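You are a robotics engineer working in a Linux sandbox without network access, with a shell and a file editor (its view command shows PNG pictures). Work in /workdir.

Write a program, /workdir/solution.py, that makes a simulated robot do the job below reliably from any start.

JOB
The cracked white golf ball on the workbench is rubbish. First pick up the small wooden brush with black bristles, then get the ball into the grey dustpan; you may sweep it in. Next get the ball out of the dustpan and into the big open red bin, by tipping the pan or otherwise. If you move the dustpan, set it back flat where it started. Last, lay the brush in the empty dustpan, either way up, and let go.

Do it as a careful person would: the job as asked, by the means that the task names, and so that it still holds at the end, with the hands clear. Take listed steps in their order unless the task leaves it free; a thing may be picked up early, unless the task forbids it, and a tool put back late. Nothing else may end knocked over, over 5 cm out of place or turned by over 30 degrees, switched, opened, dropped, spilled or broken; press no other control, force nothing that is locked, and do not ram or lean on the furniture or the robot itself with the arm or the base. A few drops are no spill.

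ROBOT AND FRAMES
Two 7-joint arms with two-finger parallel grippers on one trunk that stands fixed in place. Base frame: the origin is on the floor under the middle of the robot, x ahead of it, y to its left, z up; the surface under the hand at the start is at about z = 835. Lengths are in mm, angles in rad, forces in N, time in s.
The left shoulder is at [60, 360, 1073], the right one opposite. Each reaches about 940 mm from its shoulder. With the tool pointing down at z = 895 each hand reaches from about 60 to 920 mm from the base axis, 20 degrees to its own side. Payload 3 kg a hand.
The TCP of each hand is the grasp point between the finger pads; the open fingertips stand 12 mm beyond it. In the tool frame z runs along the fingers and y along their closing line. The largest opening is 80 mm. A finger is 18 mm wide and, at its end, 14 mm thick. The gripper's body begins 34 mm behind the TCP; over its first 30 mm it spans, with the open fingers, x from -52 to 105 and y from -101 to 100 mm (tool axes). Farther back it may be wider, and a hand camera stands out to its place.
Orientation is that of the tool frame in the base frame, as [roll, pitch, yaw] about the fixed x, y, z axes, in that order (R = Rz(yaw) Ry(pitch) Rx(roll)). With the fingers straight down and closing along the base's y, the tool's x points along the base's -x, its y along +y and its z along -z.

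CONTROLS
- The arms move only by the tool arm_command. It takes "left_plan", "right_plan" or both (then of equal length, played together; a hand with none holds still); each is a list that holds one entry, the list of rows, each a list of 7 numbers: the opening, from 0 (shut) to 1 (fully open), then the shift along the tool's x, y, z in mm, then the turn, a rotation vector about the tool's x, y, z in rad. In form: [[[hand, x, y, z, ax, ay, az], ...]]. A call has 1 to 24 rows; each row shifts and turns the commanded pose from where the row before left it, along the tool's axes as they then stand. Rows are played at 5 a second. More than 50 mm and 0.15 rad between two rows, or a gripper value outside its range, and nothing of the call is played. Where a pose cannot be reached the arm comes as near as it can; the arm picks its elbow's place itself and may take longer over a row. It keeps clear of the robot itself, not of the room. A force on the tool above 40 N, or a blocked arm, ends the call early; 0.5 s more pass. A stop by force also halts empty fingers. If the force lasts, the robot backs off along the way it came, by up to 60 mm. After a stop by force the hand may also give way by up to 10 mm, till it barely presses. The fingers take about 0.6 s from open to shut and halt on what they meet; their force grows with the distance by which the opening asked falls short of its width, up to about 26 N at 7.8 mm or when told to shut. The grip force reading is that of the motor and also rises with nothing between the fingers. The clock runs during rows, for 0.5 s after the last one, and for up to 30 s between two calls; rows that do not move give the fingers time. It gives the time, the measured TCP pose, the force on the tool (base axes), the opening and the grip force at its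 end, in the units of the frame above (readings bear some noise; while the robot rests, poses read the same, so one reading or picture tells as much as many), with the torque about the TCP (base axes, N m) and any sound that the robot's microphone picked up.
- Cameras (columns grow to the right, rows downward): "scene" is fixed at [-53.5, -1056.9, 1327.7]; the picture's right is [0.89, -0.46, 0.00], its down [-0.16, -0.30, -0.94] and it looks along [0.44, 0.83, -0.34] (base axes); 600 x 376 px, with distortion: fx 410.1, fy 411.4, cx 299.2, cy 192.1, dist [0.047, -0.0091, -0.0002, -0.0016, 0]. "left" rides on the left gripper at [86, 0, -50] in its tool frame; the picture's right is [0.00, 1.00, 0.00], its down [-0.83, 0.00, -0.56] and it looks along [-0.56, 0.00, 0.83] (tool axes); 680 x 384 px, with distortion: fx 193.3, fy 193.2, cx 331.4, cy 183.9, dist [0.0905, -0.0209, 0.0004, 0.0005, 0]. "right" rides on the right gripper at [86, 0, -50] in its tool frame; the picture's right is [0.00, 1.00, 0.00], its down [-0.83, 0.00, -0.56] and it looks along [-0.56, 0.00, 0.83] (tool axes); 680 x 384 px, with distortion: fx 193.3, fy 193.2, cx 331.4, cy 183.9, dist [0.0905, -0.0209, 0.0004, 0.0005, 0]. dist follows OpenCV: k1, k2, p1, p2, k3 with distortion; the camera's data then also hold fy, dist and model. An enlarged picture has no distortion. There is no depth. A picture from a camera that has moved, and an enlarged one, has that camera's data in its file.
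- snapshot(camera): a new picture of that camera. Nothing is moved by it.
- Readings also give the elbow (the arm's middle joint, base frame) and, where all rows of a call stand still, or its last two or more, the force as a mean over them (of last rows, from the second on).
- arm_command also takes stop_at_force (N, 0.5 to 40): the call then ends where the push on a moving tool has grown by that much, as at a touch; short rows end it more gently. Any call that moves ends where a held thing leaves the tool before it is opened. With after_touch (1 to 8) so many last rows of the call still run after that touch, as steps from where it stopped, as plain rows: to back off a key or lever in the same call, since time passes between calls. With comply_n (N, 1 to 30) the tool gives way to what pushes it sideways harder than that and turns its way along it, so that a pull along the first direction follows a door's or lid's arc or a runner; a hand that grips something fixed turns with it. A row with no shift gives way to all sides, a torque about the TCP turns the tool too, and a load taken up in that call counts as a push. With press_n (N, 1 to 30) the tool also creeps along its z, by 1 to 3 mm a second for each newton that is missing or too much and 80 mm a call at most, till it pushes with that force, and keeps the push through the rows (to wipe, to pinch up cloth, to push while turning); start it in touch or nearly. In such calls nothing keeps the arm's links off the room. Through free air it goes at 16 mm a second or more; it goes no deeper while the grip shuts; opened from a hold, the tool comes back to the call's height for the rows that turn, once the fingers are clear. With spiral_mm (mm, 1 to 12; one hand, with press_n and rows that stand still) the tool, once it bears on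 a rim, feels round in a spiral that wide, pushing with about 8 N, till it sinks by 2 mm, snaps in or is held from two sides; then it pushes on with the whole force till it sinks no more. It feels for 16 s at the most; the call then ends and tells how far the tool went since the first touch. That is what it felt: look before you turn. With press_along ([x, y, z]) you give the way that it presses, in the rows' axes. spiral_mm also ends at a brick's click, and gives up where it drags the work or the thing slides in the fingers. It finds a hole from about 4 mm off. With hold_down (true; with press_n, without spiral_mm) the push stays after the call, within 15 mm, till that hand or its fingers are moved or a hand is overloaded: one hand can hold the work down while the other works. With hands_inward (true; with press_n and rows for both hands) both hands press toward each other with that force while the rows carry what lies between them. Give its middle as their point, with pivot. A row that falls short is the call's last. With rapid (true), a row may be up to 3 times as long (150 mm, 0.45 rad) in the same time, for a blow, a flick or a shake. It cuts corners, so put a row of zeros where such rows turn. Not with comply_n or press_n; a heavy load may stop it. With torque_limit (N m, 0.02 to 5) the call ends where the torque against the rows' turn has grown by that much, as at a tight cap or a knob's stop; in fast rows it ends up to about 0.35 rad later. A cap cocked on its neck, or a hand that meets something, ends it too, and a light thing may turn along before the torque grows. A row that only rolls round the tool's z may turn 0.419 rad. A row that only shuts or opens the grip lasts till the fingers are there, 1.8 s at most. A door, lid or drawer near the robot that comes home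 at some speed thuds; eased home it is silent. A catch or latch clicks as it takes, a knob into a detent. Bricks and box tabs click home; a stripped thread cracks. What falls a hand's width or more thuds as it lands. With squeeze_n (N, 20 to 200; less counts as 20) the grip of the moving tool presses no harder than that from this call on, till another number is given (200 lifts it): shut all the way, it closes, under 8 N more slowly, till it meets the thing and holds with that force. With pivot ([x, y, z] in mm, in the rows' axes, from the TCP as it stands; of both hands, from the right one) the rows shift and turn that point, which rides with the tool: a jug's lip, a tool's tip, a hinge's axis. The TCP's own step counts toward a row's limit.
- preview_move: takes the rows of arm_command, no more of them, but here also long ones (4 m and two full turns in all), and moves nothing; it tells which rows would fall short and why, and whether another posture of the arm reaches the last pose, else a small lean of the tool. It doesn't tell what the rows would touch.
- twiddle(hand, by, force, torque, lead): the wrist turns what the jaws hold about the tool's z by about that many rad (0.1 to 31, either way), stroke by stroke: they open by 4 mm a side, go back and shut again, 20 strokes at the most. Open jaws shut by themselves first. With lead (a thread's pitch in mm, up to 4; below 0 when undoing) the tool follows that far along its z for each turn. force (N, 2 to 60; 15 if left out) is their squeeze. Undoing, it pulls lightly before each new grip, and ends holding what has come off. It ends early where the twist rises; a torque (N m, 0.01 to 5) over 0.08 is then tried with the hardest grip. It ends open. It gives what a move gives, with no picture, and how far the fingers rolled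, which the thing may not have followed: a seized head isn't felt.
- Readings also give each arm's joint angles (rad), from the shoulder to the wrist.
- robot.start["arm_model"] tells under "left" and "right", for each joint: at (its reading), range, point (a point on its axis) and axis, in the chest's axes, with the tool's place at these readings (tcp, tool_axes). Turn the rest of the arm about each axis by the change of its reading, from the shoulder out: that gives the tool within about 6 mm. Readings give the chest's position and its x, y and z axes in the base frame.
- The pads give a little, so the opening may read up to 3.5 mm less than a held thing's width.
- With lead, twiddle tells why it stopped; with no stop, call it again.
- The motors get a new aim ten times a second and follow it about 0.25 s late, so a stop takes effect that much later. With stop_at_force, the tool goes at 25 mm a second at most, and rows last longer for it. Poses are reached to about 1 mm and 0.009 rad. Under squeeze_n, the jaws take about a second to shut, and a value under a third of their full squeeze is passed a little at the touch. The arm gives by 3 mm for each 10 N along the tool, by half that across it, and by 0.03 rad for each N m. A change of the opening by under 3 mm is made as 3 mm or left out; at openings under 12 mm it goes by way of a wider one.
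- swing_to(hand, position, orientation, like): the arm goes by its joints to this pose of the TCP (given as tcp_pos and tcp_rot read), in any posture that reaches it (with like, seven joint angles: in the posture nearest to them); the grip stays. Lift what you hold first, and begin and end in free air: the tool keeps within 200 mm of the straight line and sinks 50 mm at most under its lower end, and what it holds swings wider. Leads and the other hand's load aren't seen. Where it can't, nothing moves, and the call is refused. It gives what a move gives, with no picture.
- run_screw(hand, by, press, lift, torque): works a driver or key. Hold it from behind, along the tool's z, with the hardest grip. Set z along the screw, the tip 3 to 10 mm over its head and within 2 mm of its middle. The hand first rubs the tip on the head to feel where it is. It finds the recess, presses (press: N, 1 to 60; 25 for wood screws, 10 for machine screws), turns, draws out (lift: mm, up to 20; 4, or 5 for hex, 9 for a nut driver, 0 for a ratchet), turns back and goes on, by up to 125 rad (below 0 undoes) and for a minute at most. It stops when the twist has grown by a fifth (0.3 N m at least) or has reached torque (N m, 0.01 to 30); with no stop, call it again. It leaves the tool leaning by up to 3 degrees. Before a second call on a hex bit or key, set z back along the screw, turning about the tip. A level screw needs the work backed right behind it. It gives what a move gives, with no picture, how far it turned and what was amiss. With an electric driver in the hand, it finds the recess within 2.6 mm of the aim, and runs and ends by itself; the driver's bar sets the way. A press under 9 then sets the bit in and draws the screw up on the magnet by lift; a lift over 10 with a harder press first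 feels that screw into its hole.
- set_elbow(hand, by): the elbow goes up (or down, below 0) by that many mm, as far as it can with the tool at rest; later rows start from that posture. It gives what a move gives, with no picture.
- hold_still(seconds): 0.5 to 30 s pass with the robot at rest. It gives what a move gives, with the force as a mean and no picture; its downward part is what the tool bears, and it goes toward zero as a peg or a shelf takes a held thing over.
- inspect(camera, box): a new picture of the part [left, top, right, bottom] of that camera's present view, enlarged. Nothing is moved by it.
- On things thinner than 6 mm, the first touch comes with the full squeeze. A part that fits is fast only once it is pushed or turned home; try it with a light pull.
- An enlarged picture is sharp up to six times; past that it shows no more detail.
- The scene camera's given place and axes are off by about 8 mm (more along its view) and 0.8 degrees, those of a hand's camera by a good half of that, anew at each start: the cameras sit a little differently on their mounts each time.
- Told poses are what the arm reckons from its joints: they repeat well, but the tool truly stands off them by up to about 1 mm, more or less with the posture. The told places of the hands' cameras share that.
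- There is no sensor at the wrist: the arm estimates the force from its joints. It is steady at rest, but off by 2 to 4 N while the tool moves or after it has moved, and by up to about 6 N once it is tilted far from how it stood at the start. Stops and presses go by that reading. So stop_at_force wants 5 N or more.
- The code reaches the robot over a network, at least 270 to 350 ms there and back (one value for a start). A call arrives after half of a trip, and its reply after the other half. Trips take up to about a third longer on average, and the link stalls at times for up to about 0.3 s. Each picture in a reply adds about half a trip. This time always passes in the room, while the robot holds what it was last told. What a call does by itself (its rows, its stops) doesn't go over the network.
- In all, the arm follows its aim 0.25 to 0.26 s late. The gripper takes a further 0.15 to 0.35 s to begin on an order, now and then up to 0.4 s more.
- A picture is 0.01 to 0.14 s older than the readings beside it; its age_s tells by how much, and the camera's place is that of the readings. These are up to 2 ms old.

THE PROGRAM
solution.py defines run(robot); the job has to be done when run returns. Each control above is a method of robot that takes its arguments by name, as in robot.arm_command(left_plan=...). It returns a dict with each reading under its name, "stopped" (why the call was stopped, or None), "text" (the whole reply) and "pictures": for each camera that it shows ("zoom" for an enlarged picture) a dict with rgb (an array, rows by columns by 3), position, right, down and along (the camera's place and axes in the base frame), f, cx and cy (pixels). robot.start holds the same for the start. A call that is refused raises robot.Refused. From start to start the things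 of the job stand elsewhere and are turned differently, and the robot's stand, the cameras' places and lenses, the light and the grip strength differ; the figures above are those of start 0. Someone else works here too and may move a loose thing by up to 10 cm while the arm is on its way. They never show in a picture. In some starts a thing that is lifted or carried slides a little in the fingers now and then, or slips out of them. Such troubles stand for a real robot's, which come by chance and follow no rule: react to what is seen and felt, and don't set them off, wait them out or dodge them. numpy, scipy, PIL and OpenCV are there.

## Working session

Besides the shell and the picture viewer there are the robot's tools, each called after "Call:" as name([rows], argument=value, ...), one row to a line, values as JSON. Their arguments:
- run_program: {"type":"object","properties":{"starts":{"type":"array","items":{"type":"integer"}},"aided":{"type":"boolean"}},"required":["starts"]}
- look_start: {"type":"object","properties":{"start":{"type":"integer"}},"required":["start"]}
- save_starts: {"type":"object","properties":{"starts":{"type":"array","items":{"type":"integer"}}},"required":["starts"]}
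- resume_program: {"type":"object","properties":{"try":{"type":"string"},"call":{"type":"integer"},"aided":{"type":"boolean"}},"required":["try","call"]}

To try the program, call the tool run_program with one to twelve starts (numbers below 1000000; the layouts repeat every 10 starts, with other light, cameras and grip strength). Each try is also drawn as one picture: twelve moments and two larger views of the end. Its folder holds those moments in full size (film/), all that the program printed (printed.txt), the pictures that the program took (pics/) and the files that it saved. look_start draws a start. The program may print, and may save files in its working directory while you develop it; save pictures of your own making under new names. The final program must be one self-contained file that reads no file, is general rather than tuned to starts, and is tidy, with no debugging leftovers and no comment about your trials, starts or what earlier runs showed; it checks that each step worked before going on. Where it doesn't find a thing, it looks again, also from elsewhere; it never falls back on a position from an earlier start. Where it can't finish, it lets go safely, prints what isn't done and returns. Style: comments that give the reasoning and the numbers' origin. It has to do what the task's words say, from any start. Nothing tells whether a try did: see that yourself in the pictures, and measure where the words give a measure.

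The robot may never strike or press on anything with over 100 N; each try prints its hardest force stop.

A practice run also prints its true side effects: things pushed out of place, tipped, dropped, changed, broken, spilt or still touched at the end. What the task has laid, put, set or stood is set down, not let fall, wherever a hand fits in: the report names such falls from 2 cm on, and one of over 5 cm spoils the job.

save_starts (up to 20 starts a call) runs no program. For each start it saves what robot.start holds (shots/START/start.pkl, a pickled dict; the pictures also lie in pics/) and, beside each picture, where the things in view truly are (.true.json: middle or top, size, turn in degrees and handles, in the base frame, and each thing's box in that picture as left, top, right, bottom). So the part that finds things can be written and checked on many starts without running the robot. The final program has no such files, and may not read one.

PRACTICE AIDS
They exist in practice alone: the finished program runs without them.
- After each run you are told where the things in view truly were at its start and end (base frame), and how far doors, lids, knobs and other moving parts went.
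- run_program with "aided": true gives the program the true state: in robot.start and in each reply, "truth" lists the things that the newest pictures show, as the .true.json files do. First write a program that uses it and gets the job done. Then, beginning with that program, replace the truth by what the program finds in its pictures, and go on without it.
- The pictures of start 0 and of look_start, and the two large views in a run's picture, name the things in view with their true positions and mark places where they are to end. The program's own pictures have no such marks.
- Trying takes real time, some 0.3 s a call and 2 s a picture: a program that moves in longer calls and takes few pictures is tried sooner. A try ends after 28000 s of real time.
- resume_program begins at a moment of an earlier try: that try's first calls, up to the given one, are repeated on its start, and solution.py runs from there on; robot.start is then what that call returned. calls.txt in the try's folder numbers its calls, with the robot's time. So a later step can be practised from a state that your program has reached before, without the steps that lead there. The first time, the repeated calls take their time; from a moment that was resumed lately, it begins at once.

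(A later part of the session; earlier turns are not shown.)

View /workdir/v/g.png

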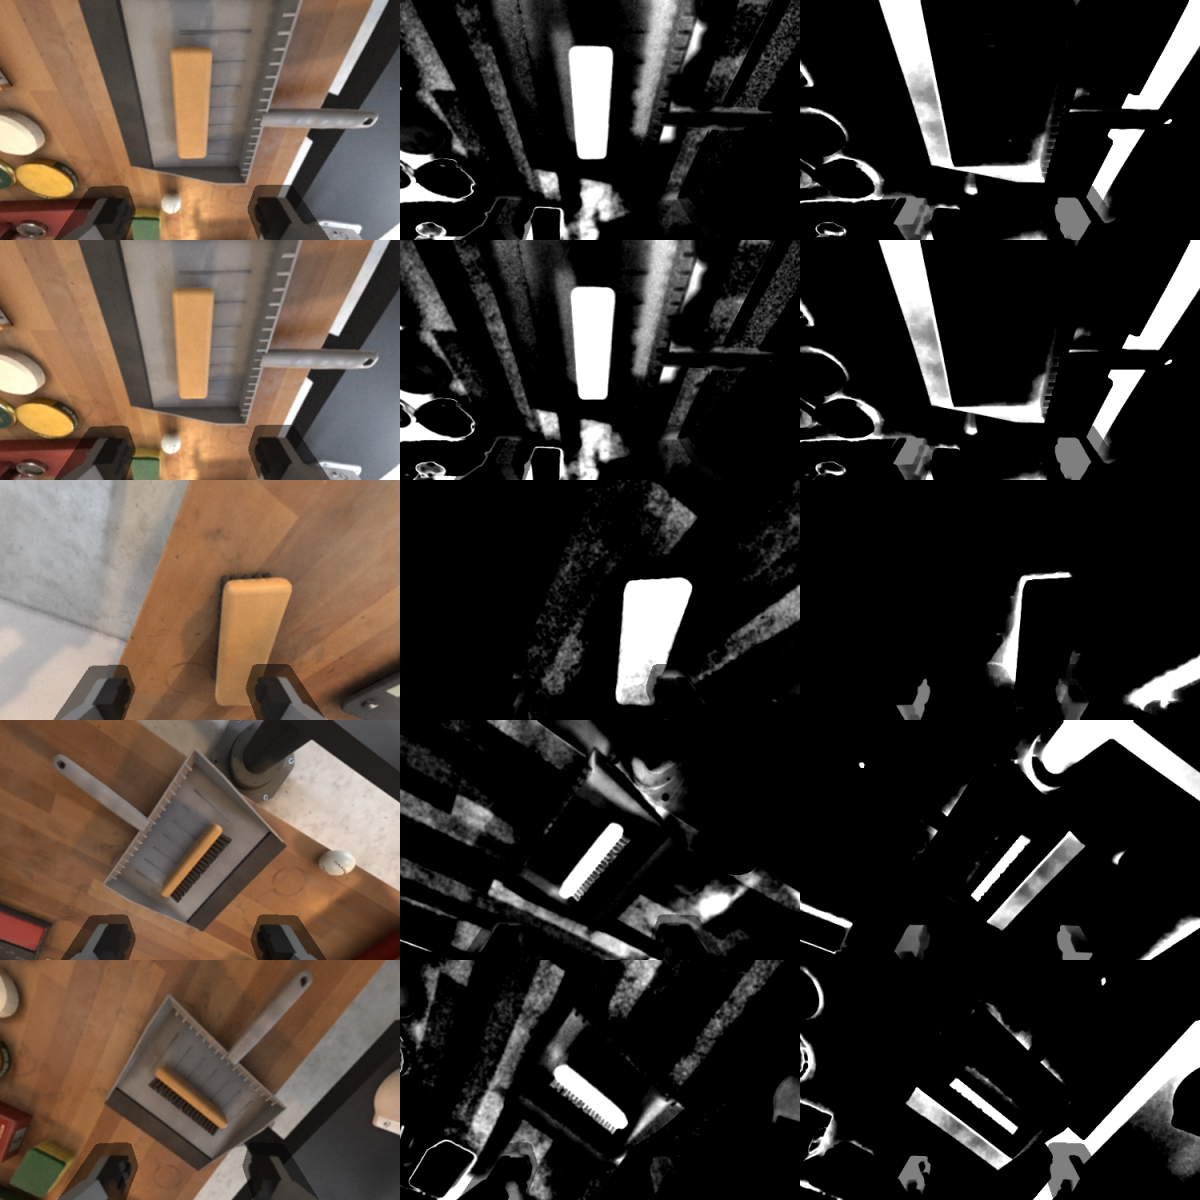

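```bash
cd /workdir && ls && cat build.sh && wc -l src/*.py dev/*.py && cat src/10_vision.py
```

```text
build.sh
dev
pics
runs
shots
solution.py
src
src_v009
start0
v
#!/bin/bash
# build.sh [extra dev files...]
cd /workdir; cat src/10_vision.py src/20_motion.py src/30_job.py "$@" > solution.py; python -c "import ast;ast.parse(open('solution.py').read())" && wc -l solution.py
  462 src/10_vision.py
  148 src/20_motion.py
  459 src/30_job.py
   43 dev/base.py
   16 dev/data.py
   31 dev/drops.py
   19 dev/ev.py
   18 dev/finger.py
   28 dev/lib.py
   11 dev/mont.py
   21 dev/ov.py
   14 dev/pk.py
   34 dev/regress.py
   36 dev/st2.py
   32 dev/stats.py
    6 dev/sub.py
   24 dev/t1.py
   21 dev/t2.py
    9 dev/t3.py
   12 dev/t4.py
   31 dev/t5.py
   37 dev/t6.py
   10 dev/t7.py
   10 dev/t_f.py
   11 dev/t_g.py
    8 dev/t_h.py
   15 dev/t_i.py
   11 dev/t_j.py
   65 dev/tail.py
   34 dev/tri.py
  108 dev/vis.py
 1784 total
"""Brush in one hand; the other takes the ball to the dustpan and on to the bin.

The job allows any way of getting the ball into the pan and out again, so it is
lifted and set down by hand and the pan never has to move. All things are found
by fitting their outlines to the hand cameras' pictures, after the cameras have
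been calibrated on the bench's own texture. Lengths are in mm, angles in rad.
A pose is [x, y, z, yaw, pitch, roll] in the base frame.
"""
import itertools
from collections import namedtuple

import cv2
import numpy as np
from scipy.ndimage import (binary_opening, distance_transform_edt, label, map_coordinates,
                           maximum_filter1d)
from scipy.optimize import least_squares
from scipy.spatial import ConvexHull
from scipy.spatial.transform import Rotation

BENCH = 835.0           # the given height of the bench
BALL_RADIUS = 21.35     # a golf ball is 42.7 mm across


# ---------------------------------------------------------------- geometry

def axes(pose):
    """Rotation matrix of a pose, or of many."""
    return Rotation.from_euler("ZYX", np.asarray(pose)[..., 3:]).as_matrix()


def to_base(pose, points):
    return np.asarray(points, float) @ axes(pose).T + pose[:3]


def to_local(pose, points):
    return (np.asarray(points, float) - pose[:3]) @ axes(pose)


def pose_of(position, rotation):
    return np.r_[position, Rotation.from_matrix(rotation).as_euler("ZYX")]


def pose_in(frame, pose):
    return pose_of(to_local(frame, pose[:3]), axes(frame).T @ axes(pose))


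def pose_from(frame, local):
    return pose_of(to_base(frame, local[:3]), axes(frame) @ axes(local))


def wrap(angle, period=2 * np.pi):
    return (angle + period / 2) % period - period / 2


def unit(vectors):
    return vectors / np.maximum(np.linalg.norm(vectors, axis=-1, keepdims=True), 1e-9)


def grid(*ranges):
    return np.array(list(itertools.product(*ranges)), float)


def ramp(value, low, high):
    return np.clip((value - low) / (high - low), 0, 1)


# ---------------------------------------------------------------- pictures

class View:
    """One picture of a hand camera, with its geometry and its colours."""

    def __init__(self, picture):
        self.matrix = np.array([[picture["f"], 0, picture["cx"]],
                                [0, picture.get("fy", picture["f"]), picture["cy"]],
                                [0, 0, 1.0]])
        self.dist = np.array(picture.get("dist", np.zeros(5)), float)
        self.told_eye = np.array(picture["position"], float)
        self.told_axes = Rotation.from_matrix(np.column_stack(
            [picture["right"], picture["down"], picture["along"]])).as_matrix()
        self.correct(np.zeros(6))
        # In logarithms, shade and exposure only add a constant to all three channels.
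        rgb = np.asarray(picture["rgb"], np.float32)
        self.log = np.log(cv2.GaussianBlur(rgb, (0, 0), 0.8) + 4)
        r, g, b = np.moveaxis(self.log, 2, 0)
        self.tones = np.dstack([(r + g + b) / 3, r - b, 2 * g - r - b, r - g])
        self.usable = np.ones(rgb.shape[:2], np.uint8)
        self.colours = {}

    def correct(self, mount):
        """Apply the mount's error: a shift and a turn in the camera's own axes."""
        self.eye = self.told_eye + self.told_axes @ mount[:3]
        self.axes = self.told_axes @ Rotation.from_rotvec(mount[3:]).as_matrix()

    def project(self, points):
        """Column and row of base points; far off the picture for those out of view."""
        p = (np.asarray(points, float) - self.eye) @ self.axes
        depth = np.maximum(p[..., 2], 1e-3)
        x, y = p[..., 0] / depth, p[..., 1] / depth
        r2 = x * x + y * y
        k1, k2, p1, p2, k3 = self.dist
        radial = 1 + r2 * (k1 + r2 * (k2 + r2 * k3))
        u = self.matrix[0, 0] * (x * radial + 2 * p1 * x * y + p2 * (r2 + 2 * x * x))
        v = self.matrix[1, 1] * (y * radial + 2 * p2 * x * y + p1 * (r2 + 2 * y * y))
        pixels = np.stack([u, v], -1) + self.matrix[:2, 2]
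        pixels[r2 > 4] = -1e4       # past the picture's corners the lens model folds back
        return pixels

    def pixel_size(self, points):
        return np.linalg.norm(points - self.eye, axis=-1) / self.matrix[0, 0]

    def sample(self, images, points):
        """Whether each point is in plain view, and each image's value there."""
        pixels = self.project(points)
        where = [pixels[..., 1], pixels[..., 0]]
        return [map_coordinates(self.usable, where, order=0) > 0,
                *(map_coordinates(image, where, order=1) for image in images)]

    def hide(self, points, margin=5):
        """Mask out the convex body with these corners, plus a margin in pixels."""
        pixels = self.project(points)
        pixels = pixels[pixels[:, 0] > -1e3].astype(np.int32)
        if len(pixels) > 2:
            outline = cv2.convexHull(pixels)
            cv2.fillConvexPoly(self.usable, outline, 0)
            cv2.polylines(self.usable, [outline], True, 0, 2 * margin)

    def wood_tones(self):
        """Median tones of the bench, the one large orange-brown area in a survey picture."""
        _, warm, yellow, _ = np.moveaxis(self.tones, 2, 0)
        wood = (warm > 0.45) & (np.abs(yellow) < 0.3) & (self.usable > 0)
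        return np.median(self.tones[wood if wood.any() else self.usable > 0], axis=0)

    def classify(self, wood):
        """Soft masks of the materials. Tones count from those of the wood nearby, which cancels
        the camera's cast and the lamps' colours; each ramp lies between two materials' values."""
        tones = self.tones - wood
        is_wood = (np.abs(tones[..., 1]) < 0.3) & (np.abs(tones[..., 2]) < 0.25) & (self.usable > 0)
        sums = np.dstack([tones[..., :3] * is_wood[..., None], is_wood]).astype(np.float32)
        px_per_mm = self.matrix[0, 0] / (self.eye[2] - BENCH)
        sums = cv2.resize(sums, None, fx=1 / 8, fy=1 / 8, interpolation=cv2.INTER_AREA)
        # The bench runs out of the picture; an island of wood, as in the pan, is the brush.
        parts, _ = label(sums[..., 3] > 0.9)
        bench = np.isin(parts, [*parts[0], *parts[:, 0], *parts[:, -1]]) & (parts > 0)
        off_bench = ramp(cv2.resize(distance_transform_edt(~bench), is_wood.shape[::-1]), 2, 3)
        sums = cv2.GaussianBlur(sums * bench[..., None], (0, 0), 70 * px_per_mm / 8)   # wider than the brush
        tones[..., :3] -= cv2.resize(sums[..., :3] / (sums[..., 3:] + 0.02), is_wood.shape[::-1])
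        light, warm, yellow, red = np.moveaxis(tones, 2, 0)
        yellow = cv2.GaussianBlur(yellow, (0, 0), 1.0)      # faint, so grain matters
        plain = ramp(np.abs(yellow), 0.4, 0.25)             # neither red nor green nor yellow
        # Warmth: -0.55 for grey and white, up to -0.3 where a warm lamp strikes them, 0 for wood.
        grey = ramp(warm, -0.15, -0.4) * plain
        # Lightness: ball 0.85, pan floor and brush back 0.3, pan lip -0.5, bristles -0.75.
        tuft = np.ones((2 * int(3 * px_per_mm) + 1,) * 2)    # lit tufts alternate with dark gaps
        bristles = ramp(cv2.morphologyEx(light, cv2.MORPH_OPEN, tuft), -0.3, -0.6) * plain
        # Yellowness: 0.09 for the brush's back, within 0.04 of zero for the bench's planks.
        beech = ramp(yellow + 0.2 * light, 0.01, 0.11) * ramp(warm, -0.35, -0.15) * plain
        beech = np.maximum(beech, ramp(warm, -0.5, -0.25) * plain * off_bench)
        self.colours = {
            "grey": grey, "beech": beech, "bristles": bristles,
            "light grey": grey * ramp(light, -0.25, 0.1),
            "dark grey": grey * ramp(light, 0.0, -0.3),
            "white": grey * ramp(light, 0.0, 0.85),
            "brush": np.maximum(beech, bristles),
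            "red": ramp(red, 0.2, 0.6),                     # bin 0.7 and more, bench 0
            "wood": ramp(warm, -0.45, -0.3) * plain,
        }


# ---------------------------------------------------------------- calibration

def match_patch(patch, window):
    """Offset of the patch from the window's middle, to a part of a pixel, or None."""
    s = cv2.matchTemplate(window, patch, cv2.TM_CCOEFF_NORMED)
    i, j = np.unravel_index(s.argmax(), s.shape)
    if s[i, j] < 0.85 or min(i, j) == 0 or max(i, j) == len(s) - 1:
        return None
    s9 = s[i - 1:i + 2, j - 1:j + 2]
    cross = (s9[2, 2] + s9[0, 0] - s9[2, 0] - s9[0, 2]) / 4
    bend = -np.array([[s9[2, 1] + s9[0, 1] - 2 * s9[1, 1], cross],
                      [cross, s9[1, 2] + s9[1, 0] - 2 * s9[1, 1]]])
    if np.linalg.eigvalsh(bend)[0] < 0.006:     # a ridge, such as a plank's edge, fixes no point
        return None
    slope = np.array([s9[2, 1] - s9[0, 1], s9[1, 2] - s9[1, 0]]) / 2
    return np.array([i, j]) - len(s) // 2 + np.clip(np.linalg.solve(bend, slope), -1, 1)


def track_marks(views, reach):
    """Rays (mark, view, xyz; camera axes) to marks seen thrice or more, and which exist.
    Drawn as plans of the bench the pictures look alike, so plain correlation pairs them."""
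    step, half = 1.5, 12        # about one picture pixel; patches of 37 mm
    middle = np.mean([view.eye for view in views], axis=0)
    xs, ys = np.arange(250, 950, step), middle[1] + np.arange(-480, 480, step)
    plane = np.stack([*np.meshgrid(xs, ys, indexing="ij"), np.full((len(xs), len(ys)), BENCH)], -1)
    span = half + reach
    plans = []
    for view in views:
        seen, light = view.sample([view.tones[..., 0]], plane)
        clear = cv2.erode(seen.astype(np.uint8), np.ones((2 * span + 3,) * 2), borderValue=0)
        plans.append((cv2.GaussianBlur(light, (0, 0), 1.0), clear))
    tracks = []
    for plan, clear in plans:
        marks = cv2.goodFeaturesToTrack(plan, 250, 0.0005, 14, mask=clear, blockSize=13)
        for c, r in ([] if marks is None else marks.reshape(-1, 2).astype(int)):
            patch = plan[r - half:r + half + 1, c - half:c + half + 1]
            track = np.full((len(views), 3), np.nan)
            for k, (other, other_clear) in enumerate(plans):
                window = other[r - span:r + span + 1, c - span:c + span + 1]
                shift = match_patch(patch, window) if other_clear[r, c] else None
                if shift is not None:
                    spot = plane[r, c] + np.r_[shift * step, 0]
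                    track[k] = unit(spot - views[k].eye) @ views[k].axes
            if np.isfinite(track[:, 0]).sum() >= 3:
                tracks.append(track)
    tracks = np.array(tracks).reshape(-1, len(views), 3)
    return np.nan_to_num(tracks), np.isfinite(tracks[..., 0])


def calibrate(views):
    """The mount's error that makes one camera's views agree and puts the marks on the bench,
    or None if there are too few marks. The views are left corrected by that error."""
    spread = np.array([5, 5, 5, 0.008, 0.008, 0.008])       # the mounts' stated scatter

    def misfit(mount, rays, seen, height_noise):
        for view in views:
            view.correct(mount)
        eyes = np.array([view.eye for view in views])
        dirs = np.stack([rays[:, k] @ view.axes.T for k, view in enumerate(views)], 1)
        across = (np.eye(3) - dirs[..., :, None] * dirs[..., None, :]) * seen[..., None, None]
        marks = np.linalg.solve(across.sum(1), np.einsum("nvij,vj->ni", across, eyes)[..., None])
        ray_errors = (unit(marks[:, None, :, 0] - eyes) - dirs)[seen]
        # Rays are good to 0.3 px, or 0.0015 rad. Marks on things fall out as outliers.
        return np.r_[ray_errors.ravel() / 0.0015, mount / spread, (marks[:, 2, 0] - BENCH) / height_noise]

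    mount = np.zeros(6)
    # At first the mount's error shifts the plans by up to 25 mm, afterwards by a few.
    for reach, height_noise in ((16, 6.0), (6, 1.0)):
        rays, seen = track_marks(views, reach)
        if len(rays) < 20:
            return None
        fit = least_squares(misfit, mount, loss="cauchy", x_scale=spread, args=(rays, seen, height_noise))
        mount = fit.x
        for view in views:
            view.correct(mount)
    return mount


# ---------------------------------------------------------------- shapes

class Shape:
    """A rigid thing: its convex outline, its colour, and patches that tell its sides apart."""

    shows = [1, 1, 1, 1, 1, 1]      # which numbers of a pose the outline can tell

    def __init__(self, name, corners, colour, patches, step, solid=None):
        self.name, self.corners, self.colour, self.step = name, np.array(corners, float), colour, step
        self.patches = patches      # (colour, points, the normal they are seen from)
        hull = ConvexHull(self.corners)
        rows = []
        for i, j in itertools.combinations(range(len(hull.simplices)), 2):
            ends = np.intersect1d(hull.simplices[i], hull.simplices[j])
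            normals = hull.equations[[i, j], :3]
            if len(ends) == 2 and normals[0] @ normals[1] < 0.999:
                a, b = self.corners[ends]
                count = int(round(np.linalg.norm(b - a) / step))
                rows += [[a + (b - a) * (k + 0.5) / count, unit(b - a), *normals] for k in range(count)]
        rows = np.array([row for row in rows if solid is None or solid(row[0])])
        self.points, self.along, self.face_a, self.face_b = np.moveaxis(rows, 1, 0)

    def outline(self, eyes):
        """Outline points and outward normals for each eye, all in the thing's own frame,
        as flat lists with the eye's index. An edge is outline if just one of its faces is seen."""
        rays = self.points - eyes[:, None]
        eye, k = np.nonzero((rays * self.face_a).sum(2) * (rays * self.face_b).sum(2) < 0)
        normals = unit(np.cross(self.along[k], rays[eye, k]))
        outward = np.sign((normals * (self.face_a + self.face_b)[k]).sum(1))
        return eye, self.points[k], normals * outward[:, None]


class Sphere(Shape):
    shows = [1, 1, 1, 0, 0, 0]

    def __init__(self, name, radius, colour, step):
        self.name, self.radius, self.colour, self.step = name, radius, colour, step
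        self.corners = self.points = radius * unit(np.delete(grid(*[[-1, 0, 1]] * 3), 13, axis=0))
        self.patches = [(colour, grid([-7, 7], [-7, 7], [0]), None)]

    def outline(self, eyes):
        turn = np.linspace(0, 2 * np.pi, 36, endpoint=False)[:, None, None]
        sight = unit(eyes)
        across = unit(np.cross(sight, [0.6, 0.8, 0]))
        lean = self.radius / np.linalg.norm(eyes, axis=1, keepdims=True)    # perspective
        ring = np.cos(turn) * across + np.sin(turn) * np.cross(sight, across)
        normals = (ring * np.sqrt(np.maximum(1 - lean ** 2, 0)) + lean * sight).reshape(-1, 3)
        return np.tile(np.arange(len(eyes)), len(turn)), self.radius * normals, normals


def wire(*corners):
    """Points 6 mm apart along the lines through these corners."""
    corners = np.array(corners, float)
    return np.vstack([np.linspace(a, b, int(np.linalg.norm(b - a) / 6) + 2)
                      for a, b in zip(corners, corners[1:])])


# The sizes are the things' own, triangulated from pictures to about 2 mm.
BALL = Sphere("ball", BALL_RADIUS, "white", step=5)

# Origin in the middle, x along it. An 18 mm back with rounded edges on 20 mm bristles.
BRUSH = Shape(
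    "brush",
    np.vstack([grid([-71.5, 71.5], [-19, 19], [18.7]), grid([-74.3, 74.3], [-22.7, 22.7], [13.5, 4]),
               grid([-67, 67], [-20.6, 20.6], [-19])]),
    "brush",
    [("beech", grid(np.linspace(-60, 60, 7), [-11, 11], [19]), [0, 0, 1]),
     ("bristles", grid(np.linspace(-60, 60, 7), [-11, 11], [-19]), [0, 0, -1]),
     *[(colour, grid(np.linspace(-60, 60, 7), [side * 22], [z]), [0, side, 0])
       for side in (-1, 1) for colour, z in (("beech", 10), ("bristles", -11))]],
    step=9)

# Origin on the bench under the middle of the floor, x towards the dark lip.
PAN = Shape(
    "dustpan",
    np.vstack([grid([-84, -30], [-123, 123], [47.5]), grid([-84], [-120, 120], [0]),
               grid([131.5], [-122, 122], [0])]),
    "grey",
    [("light grey", grid([0, 30, 60], [-70, 0, 70], [4]), None),
     ("dark grey", grid([97, 110, 122], [-80, -40, 40, 80], [5]), None),
     ("grey", grid(np.linspace(-190, -100, 6), [0], [50]), None)],
    step=16)
PAN_HANDLE = grid([-211, -84], [-13, 13], [32, 64])

# Origin on the bench under its middle, y from the low front to the back wall.
BIN = Shape(
    "bin",
    np.vstack([grid([-102, 102], [-93.5, 138], [156]), grid([-102.5, 102.5], [-138], [78]),
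               grid([-102.5, 102.5], [-143.5], [64]), grid([-92, 92], [145], [149]),
               grid([-83, 83], [-116.5, 134], [0])]),
    "red",
    [("red", grid([-50, 0, 50], [-80, 0, 80], [70]), None)],
    step=16,
    solid=lambda p: not (abs(p[0]) < 100 and p[1] < 0 and p[2] > 150))     # open at the front

# What a hand from above could meet on each thing: its upper edges, inside and out.
RIMS = {
    BALL: BALL.corners,
    BRUSH: BRUSH.points,
    PAN: np.vstack([
        wire([131, 121, 4], [-30, 121, 49], [-84, 121, 49], [-84, -121, 49], [-30, -121, 49], [131, -121, 4]),
        wire([-69, -115, 49], [-69, 115, 49]),                                  # the comb's teeth
        wire([85, -121, 10], [85, 121, 10]),                                    # the lip's ridge
        wire([-84, -12, 58], [-211, -12, 64], [-211, 12, 64], [-84, 12, 58])]),  # the handle
    BIN: np.vstack([
        wire([w, front, 80], [w, -94, 157], [w, back, 157], [-w, back, 157], [-w, -94, 157],
             [-w, front, 80], [w, front, 80]) for w, front, back in ((91, -130, 132), (104, -145, 145))] + [
        wire([w, front, z], [w, 132, z], [-w, 132, z], [-w, front, z], [w, front, z])
        for w, front, z in ((80, -118, 20), (83, -126, 55), (87, -126, 80), (89, -110, 115))]),
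}
# Each vessel's floor: its height over the bench, and its lowest and highest x and y.
FLOORS = {PAN: (3.5, [-84, -121], [90, 121]), BIN: (5.5, [-85, -120], [85, 134])}


# ---------------------------------------------------------------- fitting

def score(shape, views, poses, width):
    """How well each pose explains the views, from 0 to 1: the thing's colour has to end
    within `width` of the outline, and the patches have to show their colours."""
    poses = np.atleast_2d(poses)
    n, turns = len(poses), axes(poses)
    contrast, shown, total = np.zeros(n), np.zeros(n), np.zeros(n)
    hits, tries = np.zeros(n), np.zeros(n)
    for view in views:
        eyes = np.einsum("ni,nij->nj", view.eye - poses[:, :3], turns)
        k, points, normals = shape.outline(eyes)
        points = np.einsum("nij,nj->ni", turns[k], points) + poses[k, :3]
        normals = np.einsum("nij,nj->ni", turns[k], normals)
        normals *= np.maximum(width, 2 * view.pixel_size(points))[:, None]      # blur is 2 px
        seen, colour = view.sample([view.colours[shape.colour]], [points - normals, points + normals])
        seen = seen.all(0)
        contrast += np.bincount(k, (colour[0] - colour[1]) * seen, n)
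        shown += np.bincount(k, seen, n)
        total += np.bincount(k, minlength=n)
        for name, spots, normal in shape.patches:
            seen, colour = view.sample([view.colours[name]],
                                       np.einsum("nij,kj->nki", turns, spots) + poses[:, None, :3])
            weight = seen * (1 if normal is None else np.maximum(unit(eyes[:, None] - spots) @ normal, 0))
            hits += (colour * weight).sum(1)
            tries += weight.sum(1)
    # A thing that is less than half in view can't be vouched for in full.
    return np.maximum(contrast, 0) / np.maximum(shown, 0.45 * total + 1) * hits / (tries + 1e-6)


def edges(shape, views, pose, reach):
    """The picture's edges near the outline, as rows of: outline point (own frame), normal,
    distance of the edge along it, its noise. Also how many outline points are in view."""
    found, shown = [], 0
    for view in views:
        _, local, normals = shape.outline(to_local(pose, view.eye)[None])
        points, normals = to_base(pose, local), normals @ axes(pose).T
        pixel = view.pixel_size(points)
        offsets = np.maximum(reach, 3 * pixel)[:, None] * np.linspace(-1, 1, 25)
        line = points[:, None] + offsets[..., None] * normals[:, None]
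        gap = pixel[:, None, None] * normals[:, None]
        seen, colour, *log = view.sample(
            [view.colours[shape.colour], *np.moveaxis(view.log, 2, 0)], [line - gap, line + gap])
        # The colour's end tells which edge is meant; the plain step in the picture is
        # sharper, and is all there is where a thing lies on its own kind of colour.
        step = np.linalg.norm([channel[0] - channel[1] for channel in log], axis=0)
        edge = colour[0] - colour[1] + 0.7 * np.tanh(step / 0.5)
        peak = np.maximum(edge - 0.8 * edge.max(1, keepdims=True), 0) * (
            np.abs(np.arange(25) - edge.argmax(1)[:, None]) <= 4)
        shift = (peak * offsets).sum(1) / (peak.sum(1) + 1e-9)
        noise = np.maximum(0.7 * pixel, 0.5) + 0.15 * reach
        seen = seen.all((0, 2))
        shown += seen.sum()
        found.append(np.column_stack([local, normals, shift, noise])[seen & (edge.max(1) > 0.15)])
    return np.vstack(found), shown


def refine(shape, views, pose, freedom):
    """Pull the outline onto the nearest edges; gives the pose and its quality from 0 to 1.
    `freedom` is how far each of the pose's six numbers may plausibly be off; it also holds
    what the pictures leave undecided."""
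    freedom = np.asarray(freedom, float) * shape.shows
    free = np.diag(freedom)[freedom > 0]
    for reach in np.array([1.3, 0.8, 0.4, 0.25]) * shape.step:
        found, _ = edges(shape, views, pose, reach)
        if len(found) < 8:
            return pose, 0.0
        local, normals, shift, noise = found[:, :3], found[:, 3:6], found[:, 6], found[:, 7]

        def misfit(change):
            moved = to_base(pose + change @ free, local) - to_base(pose, local)
            sunk = np.maximum(BENCH - to_base(pose + change @ free, shape.points)[:, 2], 0)
            return np.r_[((moved * normals).sum(1) - shift) / noise, sunk, change]

        pose = pose + least_squares(misfit, np.zeros(len(free)), loss="cauchy").x @ free
    # A look-alike of another size has the colour, but edges on only a part of the outline.
    found, shown = edges(shape, views, pose, 0.4 * shape.step)
    on_edge = (np.abs(found[:, 6]) < 1.3 * found[:, 7]).sum() / max(shown, 1)
    return pose, on_edge * np.sqrt(score(shape, views, pose, 0.3 * shape.step)[0])


def find(shape, views, places, attitudes, freedom, seeds=()):
    """Best pose and its quality among all places (x, y, z of the ground) and attitudes
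    (height over the ground, yaw, pitch, roll), and from the given poses."""
    middles = places + [0, 0, attitudes[:, 0].mean() + shape.corners[:, 2].mean()]
    seen, colour = np.array([view.sample([view.colours[shape.colour]], middles)
                             for view in views]).transpose(1, 0, 2)
    likely = (colour * seen).sum(0) / np.maximum(seen.sum(0), 1)
    count = min(max(500, 15000 // len(attitudes)), (likely > 0.3).sum())     # bounds the time taken
    places = np.pad(places[np.argsort(-likely)[:count]], ((0, 0), (0, 3)))
    poses = (places[:, None] + np.pad(attitudes, ((0, 0), (2, 0)))).reshape(-1, 6)
    starts = list(seeds)
    if len(poses):
        scores = np.concatenate([score(shape, views, batch, shape.step)
                                 for batch in np.array_split(poses, len(poses) // 2000 + 1)])
        for _ in range(6):      # the best few that differ, since near-symmetries score alike
            best = poses[scores.argmax()]
            starts.append(best)
            scores[(np.linalg.norm(poses[:, :3] - best[:3], axis=1) < 25 + shape.step)
                   & (np.cos(poses[:, 3:] - best[3:]).min(1) > 0.9)] = -1
    return max((refine(shape, views, start, freedom) for start in starts),
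               key=lambda fit: fit[1], default=(None, 0.0))
```

```bash
cd /workdir && cat src/20_motion.py
```

```text
# ---------------------------------------------------------------- arms

# A hand's pose is that of its tool turned half round about y: with no turn the fingers point
# down, z points up and the camera is on the -x side, towards the robot.
FLIP = np.diag([-1.0, 1.0, -1.0])
SIDE = {"left": 1, "right": -1}
OPEN = 80.0

# A thing in the fingers: its pose and corners in the hand's frame, and the hand's pitch with it level.
Load = namedtuple("Load", "shape pose corners pitch")


class Trouble(Exception):
    """A step did not go as planned."""


class Slip(Trouble):
    def __init__(self, shape, hand, pose):
        super().__init__(f"the {shape.name} slipped out of the {hand} hand")
        self.shape, self.pose = shape, pose


def easy_yaw(hand, position):
    """The yaw that leaves the wrist in the middle of its range, which is 2.6 rad either way."""
    return np.arctan2(position[1] - 360 * SIDE[hand], position[0] - 60) - 0.8 * SIDE[hand]


def unwind(hand, pose):
    """The same pose, with its yaw counted as the wrist has to turn."""
    middle = easy_yaw(hand, pose)
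    return np.r_[pose[:3], middle + wrap(pose[3] - middle), pose[4:]]


def shifted(pose, shift):
    return np.r_[to_base(pose, shift), pose[3:]]


def raised(pose, height):
    return pose + [0, 0, height, 0, 0, 0]


def hand_boxes(opening):
    """Lowest and highest corners of the fingers' sweep and of the body. All go on upwards, so
    what clears them also clears a straight way in and out. The sizes are the given ones, but
    for the fingers' slant from 14 to 26 mm thick, which is measured from a picture."""
    fingers = [[[-10, -opening / 2 - thick, z], [10, opening / 2 + thick, 300]]
               for z, thick in ((-12, 15), (5, 20), (12, 26))]
    return [*fingers, [[-105, -101, 34], [52, 101, 300]]]


def clearance(points, pose, boxes):
    """Least distance of the points from the boxes of a hand at this pose; below 0 if inside."""
    local = to_local(pose, points[np.abs(points[:, :2] - pose[:2]).max(1) < 250])[:, None]
    boxes = np.array(boxes, float)
    gaps = np.maximum(boxes[:, 0] - local, local - boxes[:, 1])
    return (np.linalg.norm(np.maximum(gaps, 0), axis=2) + np.minimum(gaps.max(2), 0)).min(initial=100)


class Arms:
    """Moves the hands through poses and watches what they hold."""

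    def __init__(self, robot):
        self.robot, self.reading = robot, robot.start
        self.asked = dict.fromkeys(SIDE, OPEN)
        self.load = dict.fromkeys(SIDE)

    def pose(self, hand):
        turn = Rotation.from_euler("xyz", self.reading[hand + "_tcp_rot"]).as_matrix()
        return unwind(hand, pose_of(self.reading[hand + "_tcp_pos"], turn @ FLIP))

    def opening(self, hand):
        return self.reading[hand + "_opening"]

    def plan(self, hand, poses):
        """The rows that lead from where the hand stands through these poses."""
        rows = []
        for a, b in zip([self.pose(hand), *poses], poses):
            turn = Rotation.from_matrix(axes(a).T @ axes(b)).as_rotvec()
            rows.append(np.r_[self.asked[hand] / OPEN, FLIP @ to_local(a, b[:3]), FLIP @ turn].tolist())
        return {hand + "_plan": [rows]}

    def can_reach(self, hand, poses):
        way = np.linspace(self.pose(hand), poses[0], 6)[1:]     # short turns keep their sense
        return "every row is in reach" in self.robot.preview_move(**self.plan(hand, [*way, *poses[1:]]))["text"]

    def command(self, hand, poses, **options):
        self.reading = self.robot.arm_command(**self.plan(hand, poses), **options)
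        for holder, load in self.load.items():
            told = f"({holder} hand): the held thing left" in (self.reading["stopped"] or "")
            if load and (told or self.opening(holder) < 25):    # both things are over 35 mm wide
                self.load[holder] = None
                raise Slip(load.shape, holder, self.pose(holder))

    def move(self, hand, goals, step, feel=None):
        """Go straight from goal to goal, `step` mm a row. With `feel`, stop at a touch of that
        many N; gives whether that happened."""
        poses, last = [], self.pose(hand)
        for goal in goals:
            count = max(np.linalg.norm((goal - last)[:3]) / step, np.abs(goal - last)[3:].sum() / 0.13)
            poses += list(np.linspace(last, goal, int(np.ceil(count)) + 1)[1:])
            last = goal
        options = {"stop_at_force": feel} if feel else {}
        for first in range(0, len(poses), 24):
            batch = poses[first:first + 24]
            self.command(hand, batch, **options)
            if self.reading["stopped"]:
                if feel:
                    return True
                raise Trouble(self.reading["stopped"])
            miss = self.pose(hand) - batch[-1]      # poses are reached to 1 mm and 0.01 rad
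            if np.linalg.norm(miss[:3]) > 5 or np.abs(wrap(miss[3:])).max() > 0.06:
                raise Trouble(f"the {hand} hand fell short of its goal")
        return False

    def grip(self, hand, opening):
        self.asked[hand] = opening
        self.command(hand, [self.pose(hand)])

    def clear_of(self, hand, pose, obstacles):
        """The pose, raised until hand and load clear the obstacles."""
        boxes, load = hand_boxes(OPEN), self.load[hand]
        if load:        # a thing may sag in the fingers, by about half the pads' length
            boxes.append([load.corners.min(0) - [0, 0, 12], load.corners.max(0)])
        while clearance(obstacles, pose, boxes) < 18:       # for lag and for errors of sight
            pose = raised(pose, 5)
        return pose

    def travel(self, hand, goal, obstacles):
        """Go to the goal over all obstacles. An empty hand stays high; a load stays as low as
        it can, where a slip does the least harm."""
        start, load = self.pose(hand), self.load[hand]
        count = max(np.linalg.norm((goal - start)[:2]) / 20, np.abs(goal - start)[3:].sum() / 0.12)
        way = np.linspace(start, goal, int(count) + 2)
        way[:, 2] = (min if load else max)(start[2], goal[2])
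        z = np.array([self.clear_of(hand, pose, obstacles)[2] for pose in way])
        if load:        # one hill with no dips, begun a step early because the arm cuts corners
            z = maximum_filter1d(z, 3)
            way[:, 2] = np.minimum(np.maximum.accumulate(z), np.maximum.accumulate(z[::-1])[::-1])
        else:
            self.asked[hand] = OPEN
            way[:, 2] = z.max()
            way = way[[0, -1]]
        above = self.clear_of(hand, goal, obstacles)
        self.move(hand, [*way, above], step=25 if load else 40)
        if above[2] > goal[2] and self.move(hand, [goal], step=10, feel=10):
            raise Trouble(f"the {hand} hand touched something")
```

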